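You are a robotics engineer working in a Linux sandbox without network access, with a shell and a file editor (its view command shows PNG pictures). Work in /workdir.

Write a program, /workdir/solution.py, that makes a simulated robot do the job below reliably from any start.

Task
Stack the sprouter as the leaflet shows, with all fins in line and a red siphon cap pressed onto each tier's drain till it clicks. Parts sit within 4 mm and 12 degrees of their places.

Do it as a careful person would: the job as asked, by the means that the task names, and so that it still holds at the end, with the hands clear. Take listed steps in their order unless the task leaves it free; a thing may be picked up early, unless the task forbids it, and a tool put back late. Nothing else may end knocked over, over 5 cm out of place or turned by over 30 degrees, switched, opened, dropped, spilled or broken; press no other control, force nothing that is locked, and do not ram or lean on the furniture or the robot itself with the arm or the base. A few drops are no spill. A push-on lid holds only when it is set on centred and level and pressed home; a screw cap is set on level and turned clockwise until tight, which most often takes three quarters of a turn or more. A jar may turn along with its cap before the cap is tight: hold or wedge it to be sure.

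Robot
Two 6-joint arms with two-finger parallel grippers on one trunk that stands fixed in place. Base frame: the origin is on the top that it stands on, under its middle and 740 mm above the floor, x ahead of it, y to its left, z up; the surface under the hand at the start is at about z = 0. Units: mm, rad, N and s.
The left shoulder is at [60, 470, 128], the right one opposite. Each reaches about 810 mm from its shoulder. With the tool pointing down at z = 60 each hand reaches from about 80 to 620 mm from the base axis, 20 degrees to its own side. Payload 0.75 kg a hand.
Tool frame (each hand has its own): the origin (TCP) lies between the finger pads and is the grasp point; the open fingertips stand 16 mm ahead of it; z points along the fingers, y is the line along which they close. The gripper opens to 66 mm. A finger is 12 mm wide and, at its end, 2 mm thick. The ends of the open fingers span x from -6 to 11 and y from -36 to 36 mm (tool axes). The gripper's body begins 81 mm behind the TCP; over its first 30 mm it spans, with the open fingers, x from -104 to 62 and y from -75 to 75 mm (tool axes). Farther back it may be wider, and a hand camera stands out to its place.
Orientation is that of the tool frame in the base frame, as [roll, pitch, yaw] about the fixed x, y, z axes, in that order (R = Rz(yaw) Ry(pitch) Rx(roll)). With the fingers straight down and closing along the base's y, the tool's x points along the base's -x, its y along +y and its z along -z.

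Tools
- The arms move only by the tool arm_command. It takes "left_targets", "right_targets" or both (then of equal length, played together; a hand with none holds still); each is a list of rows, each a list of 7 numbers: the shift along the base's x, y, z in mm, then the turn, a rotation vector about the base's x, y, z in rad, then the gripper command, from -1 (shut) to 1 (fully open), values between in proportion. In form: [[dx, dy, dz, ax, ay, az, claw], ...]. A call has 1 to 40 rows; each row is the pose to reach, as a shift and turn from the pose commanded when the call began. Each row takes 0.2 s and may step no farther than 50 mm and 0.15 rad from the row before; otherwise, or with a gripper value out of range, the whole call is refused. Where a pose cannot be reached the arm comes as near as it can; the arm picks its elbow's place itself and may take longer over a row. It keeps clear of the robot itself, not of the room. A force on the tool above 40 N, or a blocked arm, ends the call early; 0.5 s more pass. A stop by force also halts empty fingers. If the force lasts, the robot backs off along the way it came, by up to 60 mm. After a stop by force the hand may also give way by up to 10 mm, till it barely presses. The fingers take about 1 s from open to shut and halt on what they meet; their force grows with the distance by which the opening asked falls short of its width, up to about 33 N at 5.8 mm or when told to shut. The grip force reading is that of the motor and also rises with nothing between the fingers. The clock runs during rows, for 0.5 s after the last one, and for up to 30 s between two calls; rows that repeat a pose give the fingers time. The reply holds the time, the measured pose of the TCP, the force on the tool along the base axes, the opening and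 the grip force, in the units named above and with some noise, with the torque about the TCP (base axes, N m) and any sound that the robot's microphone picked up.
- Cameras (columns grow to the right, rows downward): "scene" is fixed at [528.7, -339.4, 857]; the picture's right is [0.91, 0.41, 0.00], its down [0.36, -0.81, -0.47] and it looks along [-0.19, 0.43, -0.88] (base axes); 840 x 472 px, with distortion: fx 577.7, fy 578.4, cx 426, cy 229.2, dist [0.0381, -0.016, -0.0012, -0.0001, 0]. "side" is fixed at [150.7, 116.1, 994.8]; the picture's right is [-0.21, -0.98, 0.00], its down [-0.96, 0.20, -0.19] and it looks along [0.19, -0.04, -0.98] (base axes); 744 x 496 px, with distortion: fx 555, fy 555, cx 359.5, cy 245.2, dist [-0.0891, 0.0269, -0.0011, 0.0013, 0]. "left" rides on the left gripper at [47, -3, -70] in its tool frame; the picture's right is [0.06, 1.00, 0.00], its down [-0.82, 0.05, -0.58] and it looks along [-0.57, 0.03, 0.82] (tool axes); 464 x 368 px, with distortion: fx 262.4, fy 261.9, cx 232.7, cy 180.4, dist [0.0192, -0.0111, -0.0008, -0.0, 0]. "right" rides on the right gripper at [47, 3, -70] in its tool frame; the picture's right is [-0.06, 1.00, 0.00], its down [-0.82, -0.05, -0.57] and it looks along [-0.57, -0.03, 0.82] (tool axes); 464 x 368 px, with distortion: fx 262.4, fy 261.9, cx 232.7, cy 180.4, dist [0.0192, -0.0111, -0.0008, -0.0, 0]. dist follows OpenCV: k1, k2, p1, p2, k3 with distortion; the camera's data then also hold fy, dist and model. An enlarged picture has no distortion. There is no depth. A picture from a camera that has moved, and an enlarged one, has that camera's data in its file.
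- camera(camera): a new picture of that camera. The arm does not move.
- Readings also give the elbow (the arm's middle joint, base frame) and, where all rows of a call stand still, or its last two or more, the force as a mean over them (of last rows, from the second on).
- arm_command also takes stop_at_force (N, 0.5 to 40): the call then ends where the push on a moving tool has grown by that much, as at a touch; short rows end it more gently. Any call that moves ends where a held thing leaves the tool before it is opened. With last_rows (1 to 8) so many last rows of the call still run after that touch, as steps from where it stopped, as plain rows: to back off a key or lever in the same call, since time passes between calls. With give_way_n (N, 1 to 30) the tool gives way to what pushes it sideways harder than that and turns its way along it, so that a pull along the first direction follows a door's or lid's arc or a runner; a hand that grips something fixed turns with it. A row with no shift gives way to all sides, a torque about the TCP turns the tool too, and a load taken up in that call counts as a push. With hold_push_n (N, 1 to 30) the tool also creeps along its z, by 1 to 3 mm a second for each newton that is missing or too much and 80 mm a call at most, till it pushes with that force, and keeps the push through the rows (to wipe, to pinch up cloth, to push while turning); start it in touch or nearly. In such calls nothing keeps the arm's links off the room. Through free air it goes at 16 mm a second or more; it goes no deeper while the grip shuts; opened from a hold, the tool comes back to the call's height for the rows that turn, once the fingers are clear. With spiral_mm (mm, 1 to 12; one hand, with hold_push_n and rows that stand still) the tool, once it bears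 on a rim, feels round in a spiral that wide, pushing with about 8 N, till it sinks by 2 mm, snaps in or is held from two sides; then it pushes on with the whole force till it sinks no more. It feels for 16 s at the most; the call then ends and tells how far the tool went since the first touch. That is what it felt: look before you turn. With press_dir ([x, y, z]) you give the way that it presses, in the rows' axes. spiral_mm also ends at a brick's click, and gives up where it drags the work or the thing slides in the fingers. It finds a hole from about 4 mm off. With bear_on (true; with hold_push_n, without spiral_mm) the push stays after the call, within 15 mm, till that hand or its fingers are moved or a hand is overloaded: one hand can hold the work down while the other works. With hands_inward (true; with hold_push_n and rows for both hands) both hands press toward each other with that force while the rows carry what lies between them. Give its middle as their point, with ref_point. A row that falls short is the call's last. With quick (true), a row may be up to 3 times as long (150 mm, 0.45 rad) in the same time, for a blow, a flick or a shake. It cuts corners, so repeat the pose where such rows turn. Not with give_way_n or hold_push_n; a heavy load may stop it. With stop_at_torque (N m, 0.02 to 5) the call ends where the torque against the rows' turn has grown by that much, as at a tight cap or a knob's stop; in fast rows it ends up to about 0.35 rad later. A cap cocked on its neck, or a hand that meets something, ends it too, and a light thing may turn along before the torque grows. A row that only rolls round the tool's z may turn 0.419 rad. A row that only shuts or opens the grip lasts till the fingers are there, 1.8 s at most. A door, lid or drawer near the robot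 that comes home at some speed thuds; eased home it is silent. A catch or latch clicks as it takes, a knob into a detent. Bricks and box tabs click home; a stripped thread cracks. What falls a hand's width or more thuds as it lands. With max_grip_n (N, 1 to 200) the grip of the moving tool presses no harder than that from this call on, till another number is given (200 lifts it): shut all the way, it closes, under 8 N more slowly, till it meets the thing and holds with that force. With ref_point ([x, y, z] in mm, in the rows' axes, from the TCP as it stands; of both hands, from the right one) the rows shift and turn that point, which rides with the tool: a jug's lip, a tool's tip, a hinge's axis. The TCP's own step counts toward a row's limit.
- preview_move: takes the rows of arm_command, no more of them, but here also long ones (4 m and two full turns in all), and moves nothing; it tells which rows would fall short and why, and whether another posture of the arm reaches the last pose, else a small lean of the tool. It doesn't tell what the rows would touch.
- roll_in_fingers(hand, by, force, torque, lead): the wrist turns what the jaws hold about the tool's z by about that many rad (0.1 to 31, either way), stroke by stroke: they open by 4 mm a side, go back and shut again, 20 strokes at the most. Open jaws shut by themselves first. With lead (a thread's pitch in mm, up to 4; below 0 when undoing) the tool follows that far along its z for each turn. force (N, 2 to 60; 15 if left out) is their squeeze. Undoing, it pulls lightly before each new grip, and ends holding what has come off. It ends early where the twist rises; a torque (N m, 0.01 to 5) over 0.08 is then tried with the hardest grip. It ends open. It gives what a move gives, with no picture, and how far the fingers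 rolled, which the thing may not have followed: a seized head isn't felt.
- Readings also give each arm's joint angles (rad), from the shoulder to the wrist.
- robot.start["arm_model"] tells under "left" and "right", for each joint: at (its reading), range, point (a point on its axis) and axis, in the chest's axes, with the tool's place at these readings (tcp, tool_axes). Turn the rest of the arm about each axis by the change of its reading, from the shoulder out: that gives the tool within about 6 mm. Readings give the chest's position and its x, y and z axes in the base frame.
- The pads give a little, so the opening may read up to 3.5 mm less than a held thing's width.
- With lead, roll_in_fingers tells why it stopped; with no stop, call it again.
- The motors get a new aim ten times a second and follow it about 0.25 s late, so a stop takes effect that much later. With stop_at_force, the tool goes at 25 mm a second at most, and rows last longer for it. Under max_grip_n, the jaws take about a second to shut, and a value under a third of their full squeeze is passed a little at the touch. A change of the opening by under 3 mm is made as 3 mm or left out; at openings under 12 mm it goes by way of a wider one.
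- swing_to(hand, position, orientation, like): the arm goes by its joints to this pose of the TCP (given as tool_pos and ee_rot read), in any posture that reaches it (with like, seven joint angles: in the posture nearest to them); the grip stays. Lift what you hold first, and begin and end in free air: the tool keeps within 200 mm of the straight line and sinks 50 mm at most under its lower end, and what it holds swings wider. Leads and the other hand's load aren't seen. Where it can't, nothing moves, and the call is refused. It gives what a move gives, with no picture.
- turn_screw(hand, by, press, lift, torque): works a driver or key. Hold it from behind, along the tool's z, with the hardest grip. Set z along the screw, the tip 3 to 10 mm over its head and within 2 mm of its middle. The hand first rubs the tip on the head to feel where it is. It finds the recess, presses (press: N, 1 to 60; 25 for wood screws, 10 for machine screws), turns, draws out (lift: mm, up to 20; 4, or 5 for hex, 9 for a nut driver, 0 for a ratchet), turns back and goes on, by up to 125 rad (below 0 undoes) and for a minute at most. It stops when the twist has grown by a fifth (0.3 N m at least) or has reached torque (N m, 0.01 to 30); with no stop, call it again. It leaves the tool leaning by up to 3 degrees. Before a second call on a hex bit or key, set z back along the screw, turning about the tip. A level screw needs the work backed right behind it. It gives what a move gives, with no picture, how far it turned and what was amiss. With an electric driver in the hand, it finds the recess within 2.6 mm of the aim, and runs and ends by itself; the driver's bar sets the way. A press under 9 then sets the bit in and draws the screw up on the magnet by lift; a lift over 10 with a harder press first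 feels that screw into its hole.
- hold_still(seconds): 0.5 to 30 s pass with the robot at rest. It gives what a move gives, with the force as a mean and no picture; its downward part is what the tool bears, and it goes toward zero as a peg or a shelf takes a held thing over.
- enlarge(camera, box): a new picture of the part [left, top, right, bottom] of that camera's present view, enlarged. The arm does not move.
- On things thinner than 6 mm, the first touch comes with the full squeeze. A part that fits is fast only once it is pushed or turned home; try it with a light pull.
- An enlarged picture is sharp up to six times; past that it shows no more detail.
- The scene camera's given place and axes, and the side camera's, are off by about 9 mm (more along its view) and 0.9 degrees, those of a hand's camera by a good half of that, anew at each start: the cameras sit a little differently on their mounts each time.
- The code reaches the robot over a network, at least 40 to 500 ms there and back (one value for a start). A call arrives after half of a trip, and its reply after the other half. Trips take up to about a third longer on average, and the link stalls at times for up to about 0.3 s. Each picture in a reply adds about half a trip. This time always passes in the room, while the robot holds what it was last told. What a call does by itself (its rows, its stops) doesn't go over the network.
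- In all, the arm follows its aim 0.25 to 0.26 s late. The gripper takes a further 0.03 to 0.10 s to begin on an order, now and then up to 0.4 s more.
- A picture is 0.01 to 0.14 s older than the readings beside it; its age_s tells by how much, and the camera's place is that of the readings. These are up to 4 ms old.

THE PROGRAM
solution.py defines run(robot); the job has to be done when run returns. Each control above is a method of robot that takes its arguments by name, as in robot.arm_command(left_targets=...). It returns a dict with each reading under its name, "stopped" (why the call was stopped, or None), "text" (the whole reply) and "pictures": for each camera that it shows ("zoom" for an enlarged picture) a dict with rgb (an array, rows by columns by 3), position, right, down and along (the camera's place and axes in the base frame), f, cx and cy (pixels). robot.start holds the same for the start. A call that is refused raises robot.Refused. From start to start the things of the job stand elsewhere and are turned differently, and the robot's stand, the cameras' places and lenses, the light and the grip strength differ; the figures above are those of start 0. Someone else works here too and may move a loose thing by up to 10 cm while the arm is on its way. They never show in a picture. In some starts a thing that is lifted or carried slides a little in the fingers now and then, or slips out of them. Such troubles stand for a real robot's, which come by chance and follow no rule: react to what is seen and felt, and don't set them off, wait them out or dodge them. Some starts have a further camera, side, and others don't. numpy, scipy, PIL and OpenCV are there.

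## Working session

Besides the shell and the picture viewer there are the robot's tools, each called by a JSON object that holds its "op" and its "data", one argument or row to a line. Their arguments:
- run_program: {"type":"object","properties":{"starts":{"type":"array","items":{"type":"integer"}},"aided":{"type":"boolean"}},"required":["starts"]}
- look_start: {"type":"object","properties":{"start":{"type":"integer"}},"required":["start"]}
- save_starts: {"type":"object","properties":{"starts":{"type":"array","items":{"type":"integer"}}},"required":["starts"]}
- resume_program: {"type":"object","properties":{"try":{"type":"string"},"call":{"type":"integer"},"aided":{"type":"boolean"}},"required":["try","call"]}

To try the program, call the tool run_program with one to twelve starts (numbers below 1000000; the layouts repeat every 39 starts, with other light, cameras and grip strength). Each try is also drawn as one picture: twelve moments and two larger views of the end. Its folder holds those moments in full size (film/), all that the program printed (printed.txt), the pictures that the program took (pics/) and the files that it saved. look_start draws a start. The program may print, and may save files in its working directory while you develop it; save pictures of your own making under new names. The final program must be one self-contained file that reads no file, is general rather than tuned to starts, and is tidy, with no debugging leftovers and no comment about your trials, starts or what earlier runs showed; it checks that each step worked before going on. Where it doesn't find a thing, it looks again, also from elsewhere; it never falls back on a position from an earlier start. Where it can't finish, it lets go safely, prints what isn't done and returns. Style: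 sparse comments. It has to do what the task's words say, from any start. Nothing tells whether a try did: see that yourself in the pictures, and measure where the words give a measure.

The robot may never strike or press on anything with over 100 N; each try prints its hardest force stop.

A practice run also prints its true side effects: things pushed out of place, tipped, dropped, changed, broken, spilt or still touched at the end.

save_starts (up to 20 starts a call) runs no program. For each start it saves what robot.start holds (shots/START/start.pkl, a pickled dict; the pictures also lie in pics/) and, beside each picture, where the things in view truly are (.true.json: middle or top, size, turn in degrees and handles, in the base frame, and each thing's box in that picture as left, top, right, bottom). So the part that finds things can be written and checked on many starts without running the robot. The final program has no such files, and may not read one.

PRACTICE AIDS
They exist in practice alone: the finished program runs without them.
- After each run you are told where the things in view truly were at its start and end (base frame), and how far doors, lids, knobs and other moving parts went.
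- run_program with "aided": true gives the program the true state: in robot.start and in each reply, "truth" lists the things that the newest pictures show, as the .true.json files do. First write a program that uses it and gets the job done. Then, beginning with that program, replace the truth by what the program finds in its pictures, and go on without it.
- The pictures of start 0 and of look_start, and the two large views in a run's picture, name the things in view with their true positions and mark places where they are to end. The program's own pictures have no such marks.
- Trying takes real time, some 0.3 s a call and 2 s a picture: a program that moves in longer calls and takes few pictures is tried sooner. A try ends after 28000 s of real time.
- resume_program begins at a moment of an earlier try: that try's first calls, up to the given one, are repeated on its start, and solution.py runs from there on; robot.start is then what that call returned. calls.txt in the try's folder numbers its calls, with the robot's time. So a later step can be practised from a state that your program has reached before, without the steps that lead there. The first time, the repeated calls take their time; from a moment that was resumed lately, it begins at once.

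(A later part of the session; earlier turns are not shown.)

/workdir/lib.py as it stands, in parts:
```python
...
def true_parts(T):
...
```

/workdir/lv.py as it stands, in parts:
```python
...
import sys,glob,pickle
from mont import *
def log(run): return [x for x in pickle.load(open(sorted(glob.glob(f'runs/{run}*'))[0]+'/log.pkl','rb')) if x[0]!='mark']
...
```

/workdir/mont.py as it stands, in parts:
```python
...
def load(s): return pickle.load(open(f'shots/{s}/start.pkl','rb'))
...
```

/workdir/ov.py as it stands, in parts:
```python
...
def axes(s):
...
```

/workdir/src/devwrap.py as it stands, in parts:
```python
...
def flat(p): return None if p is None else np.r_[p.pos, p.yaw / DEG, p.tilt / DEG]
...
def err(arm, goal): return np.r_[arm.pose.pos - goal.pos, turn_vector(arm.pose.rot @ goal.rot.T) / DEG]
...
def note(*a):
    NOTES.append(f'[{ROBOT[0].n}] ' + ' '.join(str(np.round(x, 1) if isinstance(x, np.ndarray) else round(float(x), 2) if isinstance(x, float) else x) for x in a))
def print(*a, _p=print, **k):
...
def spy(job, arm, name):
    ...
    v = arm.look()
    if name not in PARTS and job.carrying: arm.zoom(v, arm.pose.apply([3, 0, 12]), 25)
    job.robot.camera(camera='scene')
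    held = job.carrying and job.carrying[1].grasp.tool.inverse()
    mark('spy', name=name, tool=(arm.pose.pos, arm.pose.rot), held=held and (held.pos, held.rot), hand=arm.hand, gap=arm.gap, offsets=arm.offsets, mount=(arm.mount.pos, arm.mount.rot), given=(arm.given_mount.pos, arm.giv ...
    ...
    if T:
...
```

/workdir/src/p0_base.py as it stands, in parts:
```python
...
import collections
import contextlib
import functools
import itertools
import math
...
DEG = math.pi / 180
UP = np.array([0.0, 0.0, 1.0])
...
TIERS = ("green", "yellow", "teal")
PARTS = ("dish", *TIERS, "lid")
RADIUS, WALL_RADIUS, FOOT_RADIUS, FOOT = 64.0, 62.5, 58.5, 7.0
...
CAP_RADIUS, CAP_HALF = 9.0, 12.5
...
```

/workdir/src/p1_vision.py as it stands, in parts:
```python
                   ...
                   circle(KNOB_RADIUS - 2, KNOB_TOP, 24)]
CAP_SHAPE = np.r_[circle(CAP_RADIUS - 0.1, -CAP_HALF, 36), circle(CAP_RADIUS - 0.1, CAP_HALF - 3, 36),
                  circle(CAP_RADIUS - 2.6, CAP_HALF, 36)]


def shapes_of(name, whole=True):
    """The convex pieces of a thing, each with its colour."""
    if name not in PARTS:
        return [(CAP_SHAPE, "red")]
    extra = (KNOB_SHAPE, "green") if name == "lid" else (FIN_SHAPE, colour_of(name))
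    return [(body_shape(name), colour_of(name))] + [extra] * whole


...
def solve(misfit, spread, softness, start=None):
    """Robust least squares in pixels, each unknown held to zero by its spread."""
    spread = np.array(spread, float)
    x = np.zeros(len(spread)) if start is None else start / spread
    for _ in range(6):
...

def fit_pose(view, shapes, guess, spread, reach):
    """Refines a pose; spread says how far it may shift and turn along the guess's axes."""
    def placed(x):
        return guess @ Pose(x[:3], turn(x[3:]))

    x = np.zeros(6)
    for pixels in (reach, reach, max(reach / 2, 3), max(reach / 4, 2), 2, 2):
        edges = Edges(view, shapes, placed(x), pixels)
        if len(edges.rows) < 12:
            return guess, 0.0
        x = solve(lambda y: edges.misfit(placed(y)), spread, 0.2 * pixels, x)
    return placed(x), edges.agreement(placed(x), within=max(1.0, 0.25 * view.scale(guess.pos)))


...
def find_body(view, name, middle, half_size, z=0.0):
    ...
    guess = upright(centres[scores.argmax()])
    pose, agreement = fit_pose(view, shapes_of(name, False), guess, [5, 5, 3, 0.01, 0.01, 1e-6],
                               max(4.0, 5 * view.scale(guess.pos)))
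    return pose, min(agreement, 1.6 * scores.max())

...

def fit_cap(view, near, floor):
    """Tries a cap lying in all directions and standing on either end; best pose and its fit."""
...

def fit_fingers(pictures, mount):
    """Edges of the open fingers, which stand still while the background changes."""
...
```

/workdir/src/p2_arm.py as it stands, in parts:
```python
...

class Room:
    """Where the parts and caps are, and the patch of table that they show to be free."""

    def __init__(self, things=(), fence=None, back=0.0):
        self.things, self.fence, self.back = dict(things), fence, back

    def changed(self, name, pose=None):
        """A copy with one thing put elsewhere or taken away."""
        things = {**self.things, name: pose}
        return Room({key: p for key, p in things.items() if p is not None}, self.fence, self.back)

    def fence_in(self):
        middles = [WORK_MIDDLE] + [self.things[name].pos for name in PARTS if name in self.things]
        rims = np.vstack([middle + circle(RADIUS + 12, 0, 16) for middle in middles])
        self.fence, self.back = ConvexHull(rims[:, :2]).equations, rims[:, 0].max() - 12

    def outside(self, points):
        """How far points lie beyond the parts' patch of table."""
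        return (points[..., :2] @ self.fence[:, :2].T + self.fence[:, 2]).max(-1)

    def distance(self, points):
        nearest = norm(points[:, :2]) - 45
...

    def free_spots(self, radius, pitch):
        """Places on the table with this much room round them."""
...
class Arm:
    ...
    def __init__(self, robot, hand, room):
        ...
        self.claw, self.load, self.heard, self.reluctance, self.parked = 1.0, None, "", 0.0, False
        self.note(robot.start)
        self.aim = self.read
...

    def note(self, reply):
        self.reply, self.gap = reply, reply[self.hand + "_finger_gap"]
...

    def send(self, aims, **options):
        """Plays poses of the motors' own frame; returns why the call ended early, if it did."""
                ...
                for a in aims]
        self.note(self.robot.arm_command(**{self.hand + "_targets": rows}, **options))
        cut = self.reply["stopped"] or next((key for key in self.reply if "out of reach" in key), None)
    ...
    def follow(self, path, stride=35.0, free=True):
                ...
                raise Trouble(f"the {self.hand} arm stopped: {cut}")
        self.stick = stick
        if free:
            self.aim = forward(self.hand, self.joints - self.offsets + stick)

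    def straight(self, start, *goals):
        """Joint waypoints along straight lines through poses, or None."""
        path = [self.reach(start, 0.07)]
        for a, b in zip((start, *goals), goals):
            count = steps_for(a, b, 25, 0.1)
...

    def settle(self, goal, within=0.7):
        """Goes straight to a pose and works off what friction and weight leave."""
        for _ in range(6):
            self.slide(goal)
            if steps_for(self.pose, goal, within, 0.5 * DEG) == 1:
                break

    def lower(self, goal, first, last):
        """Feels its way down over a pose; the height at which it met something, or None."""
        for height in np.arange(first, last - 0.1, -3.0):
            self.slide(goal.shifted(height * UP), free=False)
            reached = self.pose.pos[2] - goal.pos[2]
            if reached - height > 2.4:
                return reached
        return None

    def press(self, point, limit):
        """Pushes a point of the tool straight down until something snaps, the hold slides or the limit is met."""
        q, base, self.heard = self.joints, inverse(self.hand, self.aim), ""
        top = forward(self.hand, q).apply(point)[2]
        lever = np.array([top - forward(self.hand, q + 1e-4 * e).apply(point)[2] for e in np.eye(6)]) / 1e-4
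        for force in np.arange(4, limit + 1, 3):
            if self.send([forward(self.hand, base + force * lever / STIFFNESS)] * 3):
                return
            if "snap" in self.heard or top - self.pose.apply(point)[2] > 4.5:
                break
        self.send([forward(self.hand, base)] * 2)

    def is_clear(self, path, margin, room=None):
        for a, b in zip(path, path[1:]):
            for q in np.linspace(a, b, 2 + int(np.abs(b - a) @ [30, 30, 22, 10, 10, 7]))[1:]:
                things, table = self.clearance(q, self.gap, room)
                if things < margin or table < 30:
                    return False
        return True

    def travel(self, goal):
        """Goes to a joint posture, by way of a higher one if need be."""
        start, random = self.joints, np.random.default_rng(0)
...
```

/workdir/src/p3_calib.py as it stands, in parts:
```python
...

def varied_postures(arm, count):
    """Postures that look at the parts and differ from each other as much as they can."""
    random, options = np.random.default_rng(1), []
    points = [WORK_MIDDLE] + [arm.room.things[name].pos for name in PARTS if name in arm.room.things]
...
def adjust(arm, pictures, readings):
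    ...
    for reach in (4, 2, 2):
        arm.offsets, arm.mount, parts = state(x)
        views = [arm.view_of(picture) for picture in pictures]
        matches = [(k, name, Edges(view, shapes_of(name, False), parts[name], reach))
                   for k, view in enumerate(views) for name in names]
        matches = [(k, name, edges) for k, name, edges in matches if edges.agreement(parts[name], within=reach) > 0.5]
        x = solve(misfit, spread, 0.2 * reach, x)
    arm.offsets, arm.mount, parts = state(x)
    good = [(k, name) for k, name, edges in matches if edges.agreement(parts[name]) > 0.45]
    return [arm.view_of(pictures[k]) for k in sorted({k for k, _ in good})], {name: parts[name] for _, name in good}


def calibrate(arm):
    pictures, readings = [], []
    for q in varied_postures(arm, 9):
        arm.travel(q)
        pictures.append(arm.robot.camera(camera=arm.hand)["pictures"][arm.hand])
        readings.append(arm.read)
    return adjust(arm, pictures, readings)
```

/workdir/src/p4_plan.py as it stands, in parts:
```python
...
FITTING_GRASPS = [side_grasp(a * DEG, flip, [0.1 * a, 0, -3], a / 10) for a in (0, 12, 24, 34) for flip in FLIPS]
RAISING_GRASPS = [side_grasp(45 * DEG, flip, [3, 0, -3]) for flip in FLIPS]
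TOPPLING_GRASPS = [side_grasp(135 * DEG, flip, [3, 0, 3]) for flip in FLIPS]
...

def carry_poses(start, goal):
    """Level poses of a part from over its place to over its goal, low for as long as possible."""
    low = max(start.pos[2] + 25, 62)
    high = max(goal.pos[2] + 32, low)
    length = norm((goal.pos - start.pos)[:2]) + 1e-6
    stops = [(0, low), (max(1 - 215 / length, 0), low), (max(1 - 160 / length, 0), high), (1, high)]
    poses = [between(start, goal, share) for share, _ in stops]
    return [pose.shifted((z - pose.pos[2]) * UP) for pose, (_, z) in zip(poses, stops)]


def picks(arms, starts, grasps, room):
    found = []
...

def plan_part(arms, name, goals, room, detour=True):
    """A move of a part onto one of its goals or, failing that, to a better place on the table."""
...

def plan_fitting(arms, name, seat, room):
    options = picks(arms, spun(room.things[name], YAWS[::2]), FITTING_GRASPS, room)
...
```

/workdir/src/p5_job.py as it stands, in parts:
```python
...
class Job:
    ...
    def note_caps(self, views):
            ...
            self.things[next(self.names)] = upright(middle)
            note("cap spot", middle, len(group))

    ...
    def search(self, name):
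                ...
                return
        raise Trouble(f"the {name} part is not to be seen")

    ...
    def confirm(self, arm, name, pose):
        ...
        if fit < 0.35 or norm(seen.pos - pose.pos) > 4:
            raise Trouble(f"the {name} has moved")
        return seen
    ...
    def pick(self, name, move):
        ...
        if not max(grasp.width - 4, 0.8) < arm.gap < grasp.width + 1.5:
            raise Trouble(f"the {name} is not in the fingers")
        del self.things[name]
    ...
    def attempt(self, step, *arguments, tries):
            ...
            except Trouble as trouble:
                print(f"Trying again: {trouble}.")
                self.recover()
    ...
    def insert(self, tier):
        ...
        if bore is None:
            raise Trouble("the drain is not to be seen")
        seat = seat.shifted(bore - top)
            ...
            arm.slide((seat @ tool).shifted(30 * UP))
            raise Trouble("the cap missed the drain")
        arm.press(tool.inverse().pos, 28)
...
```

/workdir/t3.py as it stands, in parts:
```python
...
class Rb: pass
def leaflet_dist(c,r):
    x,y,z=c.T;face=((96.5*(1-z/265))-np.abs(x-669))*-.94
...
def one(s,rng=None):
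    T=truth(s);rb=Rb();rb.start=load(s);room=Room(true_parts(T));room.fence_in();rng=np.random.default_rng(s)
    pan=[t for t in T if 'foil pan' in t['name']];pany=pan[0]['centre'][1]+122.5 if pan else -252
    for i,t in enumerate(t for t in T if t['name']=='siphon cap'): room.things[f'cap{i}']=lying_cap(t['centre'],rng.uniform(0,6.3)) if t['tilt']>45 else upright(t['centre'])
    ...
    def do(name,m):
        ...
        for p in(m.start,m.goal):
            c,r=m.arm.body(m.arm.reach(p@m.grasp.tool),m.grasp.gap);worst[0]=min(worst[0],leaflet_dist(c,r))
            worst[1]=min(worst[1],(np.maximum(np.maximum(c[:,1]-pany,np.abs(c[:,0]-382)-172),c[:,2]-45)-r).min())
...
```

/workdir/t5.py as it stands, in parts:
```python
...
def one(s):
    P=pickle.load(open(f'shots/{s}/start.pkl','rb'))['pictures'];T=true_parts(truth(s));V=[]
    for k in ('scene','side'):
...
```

```bash
cd /workdir
python3 - <<'E'
p='src/p1_vision.py';s=open(p).read()
s=s.replace("""    spread = np.array(spread, float)
    x = np.zeros""","""    spread = np.maximum(spread, 1e-6)
    x = np.zeros""")
s=s.replace('''    """Refines a pose; spread says how far it may shift and turn along the guess's axes."""
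    def placed(x):
        return guess @ Pose(x[:3], turn(x[3:]))

    x = np.zeros(6)
    for pixels in (reach, reach, max(reach / 2, 3), max(reach / 4, 2), 2, 2):
        edges = Edges(view, shapes, placed(x), pixels)
        if len(edges.rows) < 12:
            return guess, 0.0
        x = solve(lambda y: edges.misfit(placed(y)), spread, 0.2 * pixels, x)
    return placed(x), edges.agreement(placed(x), within=max(1.0, 0.25 * view.scale(guess.pos)))
''','''    """Refines a pose on edges up to reach mm away; spread says how far it may shift and turn."""
    scale, x = view.scale(guess.pos), np.zeros(6)
    reach = max(4.0, reach * scale)
    for pixels in (reach, reach, max(reach / 2, 3), max(reach / 4, 2), max(reach / 8, 2), max(reach / 12, 2)):
        edges = Edges(view, shapes, guess.nudged(x), pixels)
        if len(edges.rows) < 12:
            return guess, 0.0
        x = solve(lambda y: edges.misfit(guess.nudged(y)), spread, 0.2 * pixels, x)
    return guess.nudged(x), edges.agreement(guess.nudged(x), within=max(1.0, 0.3 * scale))
''')
s=s.replace('''    pose, agreement = fit_pose(view, shapes_of(name, False), guess, [5, 5, 3, 0.01, 0.01, 1e-6],
                               max(4.0, 5 * view.scale(guess.pos)))
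''','''    pose, agreement = fit_pose(view, shapes_of(name, False), guess, [5, 5, 3, 0.01, 0.01, 0], 5)
''')
s=s.replace('''CAP_SHAPE = np.r_[circle(CAP_RADIUS - 0.1, -CAP_HALF, 36), circle(CAP_RADIUS - 0.1, CAP_HALF - 3, 36),
                  circle(CAP_RADIUS - 2.6, CAP_HALF, 36)]
''','''CAP_HEAD = np.r_[circle(CAP_RADIUS, CAP_HALF - 3, 36), circle(CAP_RADIUS - 2.7, CAP_HALF, 36)]
CAP_SHAPE = np.r_[circle(CAP_RADIUS - 0.2, -CAP_HALF, 36), CAP_HEAD]
''')
s=s.replace('''    """The convex pieces of a thing, each with its colour."""
    if name not in PARTS:
        return [(CAP_SHAPE, "red")]
    extra = (KNOB_SHAPE, "green") if name == "lid" else (FIN_SHAPE, colour_of(name))
    return [(body_shape(name), colour_of(name))] + [extra] * whole
''','''    """The convex pieces of a part, each with its colour."""
    extra = (KNOB_SHAPE, "green") if name == "lid" else (FIN_SHAPE, colour_of(name))
    return [(body_shape(name), colour_of(name))] + [extra] * whole


def cap_shapes(pose):
    """A standing cap's side mirrors the table, so only its upper end is matched."""
    if abs(pose.axis[2]) < 0.7:
        return [(CAP_SHAPE, "red")]
    return [(CAP_HEAD if pose.axis[2] > 0 else circle(CAP_RADIUS - 0.2, -CAP_HALF, 36), "red")]
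''')
a=s.index("def fit_cap(");b=s.index("def fit_fingers")
s=s[:a]+'''def fit_cap(view, spot):
    """Tries a cap standing and lying in all directions at a red spot; the best pose and its fit."""
    floor, scale = spot[2] - CAP_RADIUS, view.scale(spot)
    standing = Pose([*view.onto_level(view.project(spot), floor + 18)[:2], floor + CAP_HALF])
    best = (math.inf, None, 0.0)
    for guess in [standing] + [lying_cap(spot, heading * 30 * DEG) for heading in range(12)]:
        pose, agreement = fit_pose(view, cap_shapes(guess), guess, [4, 4, 0, 0, 0, 0.4], 4)
        edges = Edges(view, cap_shapes(pose), pose, max(3.0, 2 * scale))
        misses = np.minimum(np.abs(edges.misfit(pose)) / scale, 1.0)
        cost = (misses.sum() + edges.sought - len(misses)) / max(edges.sought, 1)
        if agreement > 0 and cost < best[0]:
            best = (cost, pose, agreement)
    _, pose, agreement = best
    if pose and pose.axis[2] > 0.7:
        middle, rim = (np.median(view.sample(view.project(pose.apply(circle(r, CAP_HALF))))[:, 0]) for r in (2.5, 6.8))
        note("      end", middle / rim)  #D
        if middle < 0.75 * rim:
            pose = Pose(pose.pos, rot_x(math.pi))
    return pose, agreement


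'''+s[b:]
open(p,'w').write(s)

p='src/p2_arm.py';s=open(p).read()
a=s.index("class Room:");b=s.index("    def outside(")
s=s[:a]+'''class Room:
    """Where the parts, caps and leaflet are, and the patch of table that they show to be free."""

    def __init__(self):
        self.things, self.leaflet = {}, None
        self.fence_in()

    def changed(self, name, pose=None):
        """A copy with one thing put elsewhere or taken away."""
        room = copy.copy(self)
        room.things = {key: p for key, p in {**self.things, name: pose}.items() if p is not None}
        return room

    def fence_in(self):
        middles = [WORK_MIDDLE] + [self.things[name].pos for name in PARTS if name in self.things]
        rims = np.vstack([middle + circle(RADIUS + 12, 0, 16) for middle in middles])
        self.fence = ConvexHull(rims[:, :2]).equations
        self.back = self.leaflet.pos[0] + 50 if self.leaflet else rims[:, 0].max() - 12

'''+s[b:]
a=s.index("    def distance(self, points):");b=s.index("    def free_spots")
s=s[:a]+'''    def distance(self, points, names=None):
        nearest = norm(points[:, :2]) - 45
        for base in SHOULDER.values():
            nearest = np.minimum(nearest, np.maximum(norm(points[:, :2] - base[:2]) - 105, points[:, 2] - 170))
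        if self.leaflet:
            x, y, z = self.leaflet.local(points).T
            face = z * math.sin(LEAFLET_LEAN) - x * math.cos(LEAFLET_LEAN)
            nearest = np.minimum(nearest, np.max([face, np.abs(y) - LEAFLET_HALF, z - LEAFLET_TOP], 0) - 7)
        for name, pose in self.things.items():
            if names is None or name in names:
                nearest = np.minimum(nearest, thing_distance(name, pose.local(points)))
        return nearest

    def floor_under(self, point):
        return max((pose.pos[2] + (HEIGHT[name] if name == "lid" else TIER_FLOOR) for name, pose in self.things.items()
                    if name in PARTS and norm((pose.pos - point)[:2]) < RADIUS), default=0.0)

    def in_sight(self, point, eye):
        return self.distance(np.linspace(point, eye, 120), PARTS).min() > -9

'''+s[b:]
s=s.replace("self.note(","self.take(").replace("def note(self","def take(self")
s=s.replace('''        self.note(self.robot.arm_command''','''XX''')
s=s.replace('''        self.take(self.robot.arm_command(**{self.hand + "_targets": rows}, **options))
''','''        try:
            self.take(self.robot.arm_command(**{self.hand + "_targets": rows}))
        except self.robot.Refused as refusal:
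            raise Trouble(f"a move was refused: {refusal}") from refusal
''').replace("def send(self, aims, **options):","def send(self, aims):")
s=s.replace('''        self.stick = stick
        if free:
            self.aim = forward(self.hand, self.joints - self.offsets + stick)
''','''        self.stick = stick
        if free:
            self.rebase()

    def rebase(self):
        """Takes the present command for the one that holds the arm where it is."""
        self.aim = forward(self.hand, self.joints - self.offsets + self.stick)
''')
a=s.index("    def settle(");b=s.index("    def is_clear")
s=s[:a]+'''    def settle(self, goal, within=0.7):
        """Goes straight to a pose and works off what friction and weight leave."""
        for attempt in range(7):
            self.slide(goal)
            if steps_for(self.pose, goal, within, 0.5 * DEG) == 1:
                return
            if norm(self.pose.pos - goal.pos) > (6 if attempt else 15):
                raise Trouble(f"something is in the way of the {self.hand} hand")

    def lower(self, goal):
        """Feels its way down to a pose; returns how far above it the tool came to rest."""
        height = level = self.pose.pos[2] - goal.pos[2]
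        depth, resting = 0.0, self.aim
        while height > 0.3 and depth < min(3 + height, 9):
            depth += min(height + 1.5, 3.5)
            self.slide(goal.shifted((level - depth) * UP), free=False)
            height = self.pose.pos[2] - goal.pos[2]
            if level - height > 0.45 * depth:
                self.rebase()
                level, depth, resting = height, 0.0, self.aim
        if depth:
            self.send([resting] * 2)
        return height

    def press(self, point, limit):
        """Pushes a point of the tool straight down until something snaps, the hold slides or the limit is met."""
        q, base = self.joints, inverse(self.hand, self.aim)
        top = forward(self.hand, q).apply(point)[2]
        lever = np.array([top - forward(self.hand, q + 1e-4 * e).apply(point)[2] for e in np.eye(6)]) / 1e-4
        for force in np.arange(6, limit + 1, 4):
            if "snap" in self.heard or top - self.pose.apply(point)[2] > 6:
                break
            if self.send([forward(self.hand, base + force * lever / STIFFNESS)] * 3):
                return
            note("      press", force, top - self.pose.apply(point)[2], self.reply[self.hand + "_force"], self.heard)  #D
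        self.send([forward(self.hand, base)] * 2)

'''+s[b:]
open(p,'w').write(s)
p='src/p0_base.py';s=open(p).read()
s=s.replace("import contextlib\n","import contextlib\nimport copy\n")
open(p,'w').write(s)

p='src/p3_calib.py';s=open(p).read()
a=s.index("    arm.offsets, arm.mount, parts = state(x)\n    good")
s=s[:a]+'''    arm.offsets, arm.mount, parts = state(x)
    good = [(k, name) for k, name, edges in matches
            if edges.agreement(parts[name], arm.view_of(pictures[k]).pose) > 0.45]
    return [pictures[k] for k in sorted({k for k, _ in good})], {name: parts[name] for _, name in good}


def calibrate(arm):
    """Calibrates an arm; returns the pictures that agree and the parts' places in them."""
    for seed in range(3):
        pictures, readings = [], []
        for q in varied_postures(arm, 9, seed):
            with contextlib.suppress(Trouble):
                arm.travel(q)
            pictures.append(arm.robot.camera(camera=arm.hand)["pictures"][arm.hand])
            readings.append(arm.read)
        pictures, parts = adjust(arm, pictures, readings)
        note("calibrated", arm.hand, len(pictures), arm.offsets / DEG, list(parts))  #D
        if len(pictures) >= 7 and len(parts) >= 3:
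            return pictures, parts
        arm.offsets = np.zeros(6)
    raise Trouble(f"the {arm.hand} camera does not see enough of the parts")


def tie_together(arms, places):
    """Turns both arms' frames about their waists until they agree on the parts; the parts' places."""
    def turned(k, angle):
        waist = Pose(SHOULDER[arms[k].hand])
        return {name: upright((waist @ upright([0, 0, 0], angle) @ waist.inverse()).apply(pose.pos))
                for name, pose in places[k].items()}

    def misfit(angles):
        first, second = turned(0, angles[0]), turned(1, angles[1])
        return np.ravel([first[name].pos - second[name].pos for name in first if name in second])

    angles = solve(misfit, [0.02] * 2, 1.5, solve(misfit, [0.02] * 2, 15))
    note("tied", angles / DEG, misfit(angles).reshape(-1, 3)[:, :2].ravel())  #D
    for arm, angle in zip(arms, angles):
        arm.offsets = arm.offsets + [angle, 0, 0, 0, 0, 0]
    return {**turned(0, angles[0]), **turned(1, angles[1])}


def aligned_camera(view, parts):
    """A fixed camera's pose, corrected on the parts that it shows."""
    matches = [(Edges(view, shapes_of(name, False), pose, 2), upright(parts[name].pos))
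               for name, (pose, _) in sightings(view).items() if name in parts and norm(pose.pos - parts[name].pos) < 60]

    def misfit(x):
        return np.concatenate([np.zeros(0)] + [edges.misfit(pose, view.pose.nudged(x)) for edges, pose in matches])

    spread = [9] * 3 + [0.016] * 3
    return view.pose.nudged(solve(misfit, spread, 1, solve(misfit, spread, 5)))
'''
s=s.replace("def varied_postures(arm, count):","def varied_postures(arm, count, seed):").replace("default_rng(1)","default_rng(seed + 1)")
open(p,'w').write(s)
E
cat > src/p5_scout.py <<'E'


# ---------------------------------------------------------------- finding and measuring

def level(pose, z):
    return upright([*pose.pos[:2], z], pose.yaw)


def nest_height(name):
    return sum(HEIGHT[below] - FOOT for below in PARTS[:PARTS.index(name)])


class Scout:
    """Keeps the room's model true to what the cameras show. One arm is out at a time."""

    def __init__(self, robot):
        self.robot, self.room = robot, Room()
        self.things = self.room.things
        self.arms = [Arm(robot, hand, self.room) for hand in SHOULDER]
        self.cameras = {name: given_pose(picture) for name, picture in robot.start["pictures"].items()
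                        if name in ("scene", "side")}
        self.stacked, self.caps, self.cap_numbers = ["dish"], [], itertools.count(1)

    def use(self, arm):
        for other in self.arms:
            other.reluctance = float(other is not arm)
            if other is not arm:
                other.park()
        return arm

    def nearest_arm(self, point):
        return min(self.arms, key=lambda arm: norm(SHOULDER[arm.hand] - point) + 90 * arm.reluctance)

    def fixed_views(self):
        self.use(None)
        return [View(self.robot.camera(camera=name)["pictures"][name], pose) for name, pose in self.cameras.items()]

    def survey(self, near):
        """Views of the whole table, the nearest first."""
        yield from self.fixed_views()
        for point in sorted(grid((180, 350, 520), (-170, -10, 150, 310, 470), [0]), key=lambda p: norm(p - near)):
            with contextlib.suppress(Trouble):
                yield self.use(self.nearest_arm(point)).view_from_above(point, 330)

    def prepare(self):
        views = self.fixed_views()
        self.things.update(consensus([sightings(view) for view in views]))
        self.room.fence_in()
        arms = self.arms[::-1]
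        pictures, places = zip(*(calibrate(self.use(arm)) for arm in arms))
        self.things.update(tie_together(arms, places))
        for name, view in zip(list(self.cameras), views):
            self.cameras[name] = view.pose = aligned_camera(view, self.things)
        views += [arm.view_of(picture) for arm, taken in zip(arms, pictures) for picture in taken]
        leaflet, fit = find_leaflet(views)
        note("leaflet", flat(leaflet), fit)  #D
        self.room.leaflet = leaflet if fit > 0.25 else None
        self.room.fence_in()
        for name in set(self.things) - {"lid"}:
            nearest = sorted(views, key=lambda view: norm(view.pose.pos - self.things[name].pos))[:6]
            self.things[name] = max((find_fin(view, name, self.things[name]) for view in nearest),
                                    key=lambda found: found[1])[0]
        self.list_caps(views, len(TIERS))

    def record(self, name, pose):
        """Notes a part's pose; the stack moves as one."""
        for part in self.stacked if name in self.stacked else [name]:
            self.things[part] = level(pose, nest_height(part)) if name in self.stacked else pose

    def sight(self, view, name, middle, half_size):
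        """A part's place in a view, on the table or, if it may be there, on the stack."""
        heights = {nest_height(name)} if name in self.stacked else {0.0}
        if PARTS.index(name) == len(self.stacked):
            heights.add(nest_height(name))
        found = [(*find_body(view, name, middle, half_size, z), z) for z in heights]
        pose, fit, z = max(found, key=lambda hit: hit[1] - (0.03 * abs(hit[0].pos[2] - hit[2]) if hit[0] else 0))
        return pose and level(pose, z), fit

    def follow_moves(self, view):
        """Notes parts that now stand elsewhere."""
        for name in set(PARTS) & set(self.things) - set(self.stacked[:-1]):
            old = self.things[name]
            if view.shows(view.project(old.pos[None]))[0]:
                pose, fit = find_body(view, name, old.pos, (130, 130), old.pos[2])
                if fit > 0.7 and norm((pose.pos - old.pos)[:2]) > 12:
                    self.record(name, level(pose if name == "lid" else find_fin(view, name, pose)[0], old.pos[2]))
                    note("moved", name, flat(self.things[name]))  #D

    def search(self, name):
        for view in self.survey(self.things[name].pos if name in self.things else WORK_MIDDLE):
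            pose, fit = self.sight(view, name, WORK_MIDDLE, WORK_HALF)
            if fit > 0.6:
                note("found", name, flat(pose), fit)  #D
                return self.record(name, pose)
        raise Trouble(f"the {name} part is not to be seen")

    def inspect_part(self, arm, name):
        """Measures a part from above; returns its pose as seen, tilted or not."""
        tried = []
        while len(tried) < 4:
            guess = self.things[name]
            view = self.use(arm).view_from_above(guess.pos + 25 * UP, 260, tried)
            tried.append(arm.joints)
            self.follow_moves(view)
            pose, fit = self.sight(view, name, guess.pos, (120, 120))
            if fit < 0.45:
                note("no sight", name, flat(pose), fit)  #D
                continue
            if norm((pose.pos - guess.pos)[:2]) > 35:
                self.record(name, pose)
                continue
            view, swing = arm.zoom(view, pose.pos + 25 * UP, 105), 0.05 * (name != "lid")
            pose, fin = (find_vents(view, pose), 1) if name == "lid" else find_fin(view, name, pose)
            seen, fit = fit_pose(view, shapes_of(name), pose, [3, 3, 4, 0.06, 0.06, swing], 4)
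            note("inspect", name, flat(seen), fit, fin)  #D
            if fit > 0.5 and fin > 0.35:
                resting = fit_pose(view, shapes_of(name), level(seen, pose.pos[2]), [2, 2, 0, 0, 0, swing], 2)[0]
                self.record(name, resting if seen.tilt < 1.8 * DEG and abs(seen.pos[2] - pose.pos[2]) < 3 else seen)
                return seen
        self.search(name)
        raise Trouble(f"the {name} part was not where it had been")

    def cap_spots(self, view):
        floors = {0.0} | {self.room.floor_under(self.things[name].pos) for name in PARTS if name in self.things}
        return [spot for floor in floors for spot in red_spots(view, floor + CAP_RADIUS)
                if np.all(np.abs(spot - WORK_MIDDLE)[:2] < np.add(WORK_HALF, 60))
                and self.room.floor_under(spot) == floor and self.room.in_sight(spot, view.pose.pos)]

    def list_caps(self, views, count):
        """Takes the red spots on which most views agree for caps, to be confirmed from close by."""
        spots = [spot for view in views for spot in self.cap_spots(view)]
        while spots and len(self.caps) < count:
            group = max(([s for s in spots if norm(s - spot) < 12] for spot in spots), key=len)
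            middle = np.median(group, 0)
            spots = [s for s in spots if norm(s - middle) >= 17]
            self.caps.append(f"cap {next(self.cap_numbers)}")
            self.things[self.caps[-1]] = upright(middle)
            note("cap spot", middle, len(group))  #D
        self.caps.sort(key=lambda name: -self.room.changed(name).distance(self.things[name].pos[None])[0])

    def inspect_cap(self, name):
        """Measures a cap from above, or strikes it off the list if it isn't there."""
        others, tried = [self.things[other].pos for other in self.caps if other != name], []
        while len(tried) < 4:
            near = self.things[name].pos
            arm = self.use(self.nearest_arm(near))
            view = arm.view_from_above(near, 210, tried)
            tried.append(arm.joints)
            self.follow_moves(view)
            spots = [s for s in self.cap_spots(view) if all(norm(s - other) > 14 for other in others)]
            spot = min(spots, key=lambda s: norm(s - near), default=None)
            if spot is None or norm(spot - near) > 200:
                note("no spot", name, spot)  #D
            elif norm((spot - near)[:2]) > 35:
                note("spot moved", name, spot)  #D
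                self.things[name] = upright(spot)
            else:
                pose, fit = fit_cap(arm.zoom(view, spot, 28), spot)
                note("inspect", name, pose and pose.pos, pose and pose.axis, fit)  #D
                if fit > 0.55:
                    self.things[name] = pose
                    return
        self.caps.remove(name)
        del self.things[name]
        raise Trouble("a cap was not where it had been")

    def confirm(self, arm, name, pose):
        """A last look from just over a thing; its refined pose."""
        view = arm.look()
        if name in PARTS:
            seen, fit = fit_pose(view, shapes_of(name), pose, [2, 2, 0.3, 0, 0, 0], 4)
        else:
            seen, fit = fit_pose(arm.zoom(view, pose.pos, 28), cap_shapes(pose), pose, [2, 2, 0, 0, 0, 0.03], 4)
        note("confirm", name, seen.pos - pose.pos, fit)  #D
        if fit < 0.4 or norm(seen.pos - pose.pos) > 5:
            raise Trouble(f"the {name} has moved")
        return seen
E
git mv 2>/dev/null; mv src/p5_job.py v/p5_job_old.py
cat > src/p6_job.py <<'E'


# ---------------------------------------------------------------- the job

Load = collections.namedtuple("Load", "name arm grasp home")


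def on_table(pose):
    return pose.pos[2] < 20


class Job(Scout):
    def __init__(self, robot):
        super().__init__(robot)
        self.load, self.hard_presses = None, 0
        self.steps = [(step, name) for name in PARTS[1:] for step in (self.stack, self.cap)][:-1]

    def is_held(self, arm, grasp):
        return max(grasp.width - 4, 0.8) < arm.gap < grasp.width + 1.5

    def pick(self, name, move):
        arm, grasp = self.use(move.arm), move.grasp
        note("plan", name, arm.hand, move.cost, flat(move.start @ grasp.tool), flat(move.goal))  #D
        arm.set_opening(grasp.gap)
        arm.approach(move.start @ grasp.tool, 42)
        start = self.confirm(arm, name, move.start)
        hold = start @ grasp.tool
        arm.settle(hold.shifted(14 * UP), 1.5)
        arm.settle(hold, 0.9)
        arm.grip(0)
        note("gripped", name, arm.gap, err(arm, hold))  #D
        if not self.is_held(arm, grasp):
            arm.grip(grasp.gap)
            raise Trouble(f"the {name} is not in the fingers")
        centred = arm.pose @ Pose([0, arm.pose.local(hold.pos)[1], 0])
        grasp = grasp._replace(tool=start.inverse() @ centred)
        self.load = Load(name, arm, grasp, start if on_table(start) else move.goal)
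        arm.hold(name, grasp.tool.inverse())
        del self.things[name]

    def carry(self, goal):
        """Takes the load to a little above a pose."""
        name, arm, grasp, _ = self.load
        if name in PARTS:
            poses = [pose @ grasp.tool for pose in carry_poses(arm.pose @ grasp.tool.inverse(), goal)]
            arm.slide(poses[0], stride=15)
            spy(self, arm, name)  #D
            arm.slide(*poses[1:])
        else:
            arm.withdraw()
            spy(self, arm, name)  #D
            arm.approach(goal @ grasp.tool, 25 if on_table(goal) else 44)
        spy(self, arm, name)  #D
        if not self.is_held(arm, grasp):
            raise Trouble(f"the {name} has slipped")

    def lower(self, goal, start):
        """Lowers the load onto a pose; how far above it the load came to rest."""
        arm, tool = self.load.arm, goal @ self.load.grasp.tool
        arm.settle(tool.shifted(start * UP), 0.6)
        height = arm.lower(tool)
        note("lowered", self.load.name, height, err(arm, tool))  #D
        return height

    def release(self, pose):
        name, arm, grasp, _ = self.load
        arm.grip(grasp.gap)
        arm.load, self.load, self.things[name] = None, None, pose
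        arm.withdraw()

    def put_down(self, goal):
        self.carry(goal)
        if self.lower(goal, 12) > 4.5 and not on_table(goal):
            raise Trouble(f"the {self.load.name} does not go home")
        self.release(goal)

    def recover(self):
        """Puts down whatever is still held and gets the hands clear."""
        for _ in range(3):
            with contextlib.suppress(Trouble):
                for arm in self.arms:
                    if not arm.parked:
                        arm.send([arm.aim] * 2)
                if self.load:
                    name, arm, grasp, home = self.load
                    if self.is_held(arm, grasp):
                        return self.put_down(home)
                    spy(self, arm, name)  #D
                    self.release(level(arm.pose @ grasp.tool.inverse(), 0 if name in PARTS else CAP_RADIUS))
                for arm in self.arms:
                    if not arm.parked:
                        arm.withdraw()
                return

    def stack(self, name):
        """One try at setting a part on the stack; True once it is seen to sit there."""
        below = self.stacked[-1]
        for missing in {name, below} - set(self.things):
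            self.search(missing)

        def goals():
            goal = level(self.things[below], nest_height(name))
            return spun(goal, YAWS[::3]) if name == "lid" else [goal]

        self.inspect_part(self.nearest_arm(self.things[name].pos), name)
        if on_table(self.things[name]):
            move = plan_part(self.arms, name, goals(), self.room)
        else:
            move = plan_set_aside(self.arms, name, self.room)
        if move and not on_table(move.goal):
            self.inspect_part(move.arm, below)
            move = plan_part([move.arm], name, goals(), self.room)
        if move is None:
            raise Trouble(f"there is no way to carry the {name}")
        self.pick(name, move)
        self.put_down(move.goal)
        if on_table(move.goal):
            return False
        off = move.goal.inverse() @ self.inspect_part(move.arm, name)
        note("placed", name, flat(off))  #D
        spy(self, move.arm, name)  #D
        twist = wrap(off.yaw, math.pi / 4 if name == "lid" else 2 * math.pi)
        if norm(off.pos[:2]) > 3.5 or abs(off.pos[2]) > 3 or off.tilt > 1.8 * DEG or abs(twist) > 5 * DEG:
            raise Trouble(f"the {name} does not sit right")
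        self.stacked.append(name)
        return True

    def seat_of(self, tier):
        return self.things[tier] @ Pose(drain_of(tier) + (DRAIN_SEAT + CAP_HALF) * UP)

    def cap(self, tier):
        """One move of a cap toward a tier's drain; True once it has clicked home."""
        if not self.caps:
            for view in self.survey(self.things[tier].pos):
                self.list_caps([view], 1)
                if self.caps:
                    break
            else:
                raise Trouble("no cap is to be seen")
        name = self.caps[0]
        self.inspect_cap(name)
        pose = self.things[name]
        if pose.tilt < 0.4 and norm((pose.pos - self.seat_of(tier).pos)[:2]) < 4:
            return self.push_home(name, tier)
        move = plan_cap(self.arms, name, self.seat_of(tier), self.room)
        if move and not on_table(move.goal):
            self.inspect_part(move.arm, tier)
            move = plan_fitting([move.arm], name, self.seat_of(tier), self.room)
        if move is None:
            self.caps.append(self.caps.pop(0))
            raise Trouble("there is no way to take the cap")
        self.pick(name, move)
        if on_table(move.goal):
            self.put_down(move.goal)
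            return False
        return self.fit(move.goal)

    def fit(self, seat):
        name, arm, grasp, _ = self.load
        top = seat.pos + (DRAIN_TOP - DRAIN_SEAT - CAP_HALF) * UP
        self.carry(seat)
        bore = find_bore(arm.zoom(arm.look(), top + 10 * UP, 32), top)
        note("bore", None if bore is None else bore - top)  #D
        if bore is None:
            raise Trouble("the drain is not to be seen")
        seat, arm.heard = seat.shifted(bore - top), ""
        if self.lower(seat, 16) > 5.5 and "snap" not in arm.heard:
            raise Trouble("the cap missed the drain")
        arm.press(grasp.tool.inverse().pos, 34)
        self.release(seat)
        spy(self, arm, name)  #D
        return "snap" in arm.heard and self.use_up(name)

    def push_home(self, name, tier):
        """Presses with shut fingertips on a cap that sits on its drain but has not clicked."""
        seat = level(self.things[name], self.seat_of(tier).pos[2])
        move = next(iter(picks(self.arms, spun(seat), PUSHING_GRASPS, self.room.changed(name))), None)
        if move is None:
            raise Trouble("there is no way to press the cap")
        arm = self.use(move.arm)
        arm.set_opening(32)
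        arm.approach(move.start @ move.grasp.tool, 28)
        tool = self.confirm(arm, name, move.start) @ move.grasp.tool
        arm.grip(0)
        arm.heard = ""
        arm.settle(tool.shifted(8 * UP))
        height = arm.lower(tool)
        note("pushing", height, err(arm, tool))  #D
        if abs(height) < 4:
            arm.press([TIP_MIDDLE, 0, TIP], 46)
            self.hard_presses += 1
        arm.withdraw()
        spy(self, arm, name)  #D
        if "snap" not in arm.heard and self.hard_presses < 3:
            return False
        if "snap" not in arm.heard:
            print(f"The {tier} tier's cap is pressed as hard as it may be, but no click was heard.")
        return self.use_up(name)

    def use_up(self, cap):
        self.caps.remove(cap)
        del self.things[cap]
        self.hard_presses = 0
        return True

    def work(self):
        self.prepare()
        while self.steps:
            step, name = self.steps[0]
            for _ in range(16):
                try:
                    if step(name):
                        break
                except Trouble as trouble:
                    print(f"Trying again: {trouble}.")
                    self.recover()
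            else:
                raise Trouble("a step keeps failing")
            self.steps.pop(0)

    def retire(self):
        self.recover()
        for arm in self.arms:
            with contextlib.suppress(Trouble):
                arm.park()


def run(robot):
    job = Job(robot)
    try:
        job.work()
        print("The sprouter is stacked and all three caps are on.")
    except Trouble as trouble:
        print(f"Stopped, since {trouble}. Not done:", ", ".join(f"{step.__name__} {name}" for step, name in job.steps))
    finally:
        job.retire()
E
python3 - <<'E'
p='src/p4_plan.py';s=open(p).read()
s=s.replace('''RAISING_GRASPS =''','''PUSHING_GRASPS = [side_grasp(a * DEG, flip, [0, 0, CAP_HALF + 0.08 * a], a / 10, gap=0)
                  for a in (0, 12, 24, 34) for flip in FLIPS]
RAISING_GRASPS =''')
a=s.index("def plan_part(");b=s.index("def plan_fitting")
s=s[:a]+'''def table_moves(name, options, room, near):
    """Moves of a part to free places on the table, one for each place."""
    rest = room.changed(name)
    places = [(upright(spot, yaw), norm((spot - near)[:2]) / 100) for spot in rest.free_spots(RADIUS + 8, 30)
              for yaw in YAWS[::2] if rest.distance(upright(spot, yaw).apply([[FIN_END, 0, 25]]))[0] > 15]
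    served = set()
    for move in moves(name, options[:60:4], places, room):
        if move.goal not in served and can_carry(name, move, room):
            served.add(move.goal)
            yield move


def plan_part(arms, name, goals, room, detour=True):
    """A move of a part onto one of its goals or, failing that, to a better place on the table."""
    options = picks(arms, [room.things[name]], part_grasps(name), room)
    direct = moves(name, options, [(goal, 0) for goal in goals], room)
    best = next((move for move in direct[:60] if can_carry(name, move, room)), None)
    if detour and (best is None or best.cost > 7):
        for move in itertools.islice(table_moves(name, options, room, goals[0].pos), 12):
            then = plan_part(arms, name, goals, room.changed(name, move.goal), False)
            if then and (best is None or move.cost + then.cost < best.cost):
                return move
    return best


def plan_set_aside(arms, name, room):
    options = picks(arms, [room.things[name]], part_grasps(name), room)
    return next(table_moves(name, options, room, room.things[name].pos), None)


'''+s[b:]
a=s.index("def carry_poses");b=s.index("def picks")
s=s[:a]+'''def carry_poses(start, goal):
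    """Poses of a part from over its place to over its goal, high only near the stack."""
    first, last = max(start.pos[2] + 25, 62), max(goal.pos[2] + 32, 62)
    length = norm((goal.pos - start.pos)[:2]) + 1e-6
    climb = [max(1 - 215 / length, 0), max(1 - 160 / length, 0)] if last > first else [min(160 / length, 1), 1]
    stops = [(0, first), (climb[0], first), (climb[1], last), (1, last)]
    poses = [between(start, goal, share) for share, _ in stops]
    return [pose.shifted((z - pose.pos[2]) * UP) for pose, (_, z) in zip(poses, stops)]


'''+s[b:]
open(p,'w').write(s)
p='src/devwrap.py';s=open(p).read()
s=s.replace("""    if name not in PARTS and job.carrying: arm.zoom""","""    if name not in PARTS and job.load: arm.zoom""").replace("held = job.carrying and job.carrying[1].grasp.tool.inverse()","held = job.load and job.load.grasp.tool.inverse()")
s=s.replace("else round(float(x), 2) if isinstance(x, float)","else round(float(x), 2) if isinstance(x, (float, np.floating))")
open(p,'w').write(s)
p='lib.py';s=open(p).read()
s=s.replace("from mont import","def note(*a): pass\ndef flat(p): return None if p is None else np.r_[p.pos, p.yaw / DEG, p.tilt / DEG]\nfrom mont import")
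open(p,'w').write(s)
p='t3.py';s=open(p).read()
a=s.index("def leaflet_dist");b=s.index("def one")
s=s[:a]+'''LY={2:150,4:150,11:150,13:150,18:150,30:150,15:50,17:50,21:50}
def leaflet_dist(c,r,s):
    x,y,z=c.T;face=z*.5-(x-572)*.866
    return (np.maximum(np.maximum(face,np.abs(y-LY.get(s,100))-210),z-265)-r).min()
'''+s[b:]
s=s.replace("leaflet_dist(c,r))","leaflet_dist(c,r,s))").replace("room=Room(true_parts(T));room.fence_in()","room=Room();room.things.update(true_parts(T));room.leaflet=upright([572,LY.get(s,100),0]);room.fence_in()")
s=s.replace("pany=pan[0]['centre'][1]+122.5 if pan else -252","pany=LY.get(s,100)-302")
open(p,'w').write(s)
E
cat > build.sh <<'E'
#!/bin/bash
# build.sh            final program
# build.sh dev [x.py] with logging (and an experiment's run)
cd /workdir
if [ "$1" = dev ]; then cat src/p[0-9]*.py $2 src/devwrap.py > solution.py; else cat src/p[0-9]*.py | grep -v '#D$' > solution.py; fi
python3 -m py_compile solution.py && wc -l solution.py
E
./build.sh; ./build.sh dev; OMP_NUM_THREADS=1 timeout 570 python3 t3.py 'range(39)'
```

```text
1675 solution.py
0 gR0:0 cL0:1 cR45:2 cL0:1 | yL0:0 cL45:1 cL0:0 | tL0:1 FAIL cap | lL28:2 leaf 36 pan 5 6s
1 gL0:0 cL0:0 cL45:0 cL0:0 | yL0:0 cR0:1 cR45:0 cL0:1 | tL0:1 cR0:1 cR45:1 cL0:1 | lL15:3 lL15:1 leaf 48 pan 9 22s
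2 gL0:0 cL0:0 cL45:0 cL0:0 | yL0:0 cL45:1 cL0:0 | tL0:0 cL45:0 cL0:0 | lL15:1 leaf 52 pan 35 9s
3 gL0:0 cL0:0 cL45:1 cL0:0 | yL0:0 cR0:1 cL45:1 cL0:0 | tL0:0 cR20:3 cL45:1 cL0:0 | lL15:1 leaf 17 pan 12 9s
4 gL0:0 cL0:0 cL45:0 cL0:0 | yL0:0 cR0:1 cR45:0 cL12:2 | tL0:1 cR20:3 cR45:0 cL12:3 | lL15:1 leaf 34 pan 12 12s
5 gL0:0 cL45:1 cL0:0 | yL0:0 cR20:2 cR45:1 cL0:1 | tL0:0 cR20:3 cR45:0 cL0:1 | lL15:1 leaf 15 pan 23 9s
6 gL0:0 cL0:0 cL45:1 cL0:0 | yL0:0 cR0:1 cR45:0 cL0:1 | tL0:0 cR0:2 cR45:0 cL0:1 | lL15:2 leaf 22 pan 21 10s
7 gL0:0 cL45:1 cL0:0 | yL0:0 cR0:1 cR45:0 cL0:1 | tL0:1 cR0:1 cR45:0 cL0:1 | lL15:2 leaf 72 pan 47 11s
8 gL0:0 cL0:0 cL45:0 cL0:0 | yL0:0 cR14:5 cR45:0 cL0:1 | tL0:1 cR20:3 cR45:0 cL0:1 | lL28:2 leaf 13 pan 6 13s
9 gL0:0 cL45:0 cL0:0 | yL0:0 cR0:1 cL45:1 cL0:0 | tL0:1 cR0:2 cR45:0 cL12:2 | lL28:2 leaf 58 pan 18 8s
10 gL0:0 cL0:0 cL45:0 cL0:0 | yL0:0 cR0:1 cL45:1 cL0:0 | tL0:0 cR20:3 cR45:0 cL0:1 | lL28:2 leaf 26 pan 30 13s
11 gL0:0 cL0:0 cL45:1 cL0:0 | yL0:0 cR20:4 cR45:0 cL0:1 | tL0:0 cL24:3 | lL15:1 leaf 55 pan 15 8s
12 gL0:0 cL0:0 cL45:0 cL0:0 | yL0:0 cR0:1 cR45:1 cL0:1 | tL0:0 cR20:4 cR45:0 cL0:1 | lL28:2 leaf 32 pan 4 11s
13 gL0:1 cL45:1 cL0:0 | yL0:0 cL35:2 cL45:0 cL0:0 | tL0:0 cR14:6 cR45:0 cL0:1 | lL15:1 leaf 23 pan 12 8s
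14 gL0:0 cL45:3 cL0:0 | yL0:0 cR0:1 cL45:1 cL0:0 | tL0:0 cR20:8 cR45:0 cL0:1 | lL15:2 leaf 20 pan 18 8s
15 gR0:0 cL0:2 cR45:2 cL0:1 | yL0:0 cR20:3 cR45:1 cR12:1 | tL0:1 cR45:19 cL12:2 | lL28:2 leaf 22 pan -24 10s
16 gL0:1 cL0:0 cL45:1 cL0:0 | yL0:0 cR45:1 cL0:1 | tL0:1 cR20:4 cR45:0 cL0:1 | lL15:2 leaf 14 pan 10 7s
17 gR0:0 cL0:1 cR45:2 cL0:1 | yL0:0 cR0:1 cL45:1 cL0:0 | tL0:0 cR20:2 cL45:1 cL0:0 | lR15:2 leaf 29 pan 6 7s
18 gL0:0 cL0:0 cL45:0 cL0:0 | yL0:0 cL45:1 cL0:0 | tL0:0 cR35:12 cR45:0 cL0:1 | lL15:1 leaf 24 pan -7 10s
19 gL0:0 cL0:0 cL45:1 cL0:0 | yL0:0 cR0:1 cL45:1 cL0:0 | tL0:0 cR45:3 cL0:1 | lL15:1 leaf 61 pan 13 7s
20 gL0:0 cL0:0 cL45:0 cL0:0 | yL0:0 cR0:1 cL45:1 cL0:0 | tL0:0 cR20:7 cR45:0 cL0:1 | lL28:2 leaf 20 pan 20 11s
21 gR0:0 cL0:1 cR45:2 cL0:1 | yL0:0 cR0:1 cR45:0 cR12:2 | tL0:2 cR0:1 cR45:0 cL12:3 | lR15:2 leaf 42 pan 5 10s
22 gL0:0 cL0:0 cL45:0 cL0:0 | yL0:0 cL45:1 cL0:0 | tL0:0 cR20:3 cR45:0 cL0:1 | lL15:1 leaf 21 pan 20 10s
23 gL0:0 cL0:0 cL45:0 cL0:0 | yL0:0 cL0:0 cL45:0 cL0:0 | tL0:0 cL0:0 cL45:1 cL12:1 | lL15:1 leaf 41 pan 73 13s
24 gL0:0 cL0:0 cL45:1 cL0:0 | yL0:0 cR0:1 cL45:1 cL0:0 | tL0:0 cR45:1 cL12:2 | lL28:2 leaf 70 pan 33 8s
25 gL0:0 cL0:1 cL45:2 cL0:0 | yL0:0 cR0:1 cL45:1 cL0:0 | tL0:0 cR0:2 cR45:0 cL12:3 | lL28:2 leaf 29 pan 4 8s
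26 gR0:0 cL0:1 cR45:1 cL0:1 | yL0:0 cR45:1 cL0:1 | tL0:1 cR0:1 cR45:0 cL0:1 | lL15:1 leaf 41 pan 10 9s
27 gL0:0 cL0:0 cL45:0 cL0:0 | yL0:0 cR0:1 cR45:0 cL0:1 | tL0:0 cR20:8 cR45:0 cL0:1 | lL15:2 leaf 10 pan 14 15s
28 gL0:0 cL0:0 cL45:0 cL0:0 | yL0:0 cR14:5 cR45:0 cL12:2 | tL0:0 cR14:6 cR45:0 cL0:1 | lL28:2 leaf 17 pan 3 11s
29 gL0:1 cL0:0 cL45:1 cL0:0 | yL0:0 cR0:1 cL45:1 cL0:0 | tL0:0 cR0:1 cR45:0 cL0:1 | lL28:2 leaf 41 pan 11 13s
30 gL0:1 cL0:0 cL45:0 cL0:0 | yL0:0 cL0:0 cL45:0 cL0:0 | tL0:0 cR20:2 cR45:0 cL0:1 | lL15:1 leaf 36 pan 10 13s
31 gL0:0 cL0:0 cL45:1 cL0:0 | yL0:0 cR0:1 cR45:0 cL0:1 | tL0:1 cR20:3 cR45:0 cL0:1 | lL15:2 leaf 33 pan -0 13s
32 gR0:0 cL0:1 cR45:2 cL0:1 | yL0:0 cR0:1 cR45:0 cL0:1 | tL0:0 cR0:1 cL45:1 cL0:0 | lL15:1 leaf 38 pan 11 14s
33 gL0:0 cL0:0 cL45:0 cL0:0 | yL0:0 cR0:2 cR45:0 cL0:1 | tL0:0 cR0:1 cR45:0 cL0:1 | lL15:1 leaf 38 pan 13 16s
34 gL0:1 cL0:0 cL45:0 cL0:0 | yL0:0 cR0:1 cR45:0 cL0:1 | tL0:0 cR0:1 cL45:1 cL0:0 | lL15:2 leaf 33 pan 11 20s
35 gL0:1 cL0:0 cL45:0 cL0:0 | yL0:0 cL45:1 cL0:0 | tL0:0 cR0:1 cR45:0 cL0:1 | lL15:2 leaf 28 pan 21 13s
36 gL0:0 cL0:1 cL45:1 cL0:0 | yL0:0 cL45:1 cL0:0 | tL0:0 cR45:1 cL0:2 | lL15:1 leaf 63 pan 38 7s
37 gR0:1 cL0:1 cR45:1 cL0:1 | yL0:0 cR0:1 cR45:0 cL0:1 | tL0:1 cR0:1 cR45:0 cL0:1 | lL15:1 leaf 37 pan 20 13s
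38 gL0:0 cL45:0 cL0:0 | yL0:0 cR0:1 cR45:0 cL0:1 | tL0:0 cR0:1 cR45:0 cL12:3 | lL28:2 leaf 54 pan 8 8sSorry: IndentationError: expected an indented block after 'if' statement on line 1357 (solution.py, line 1358)
```

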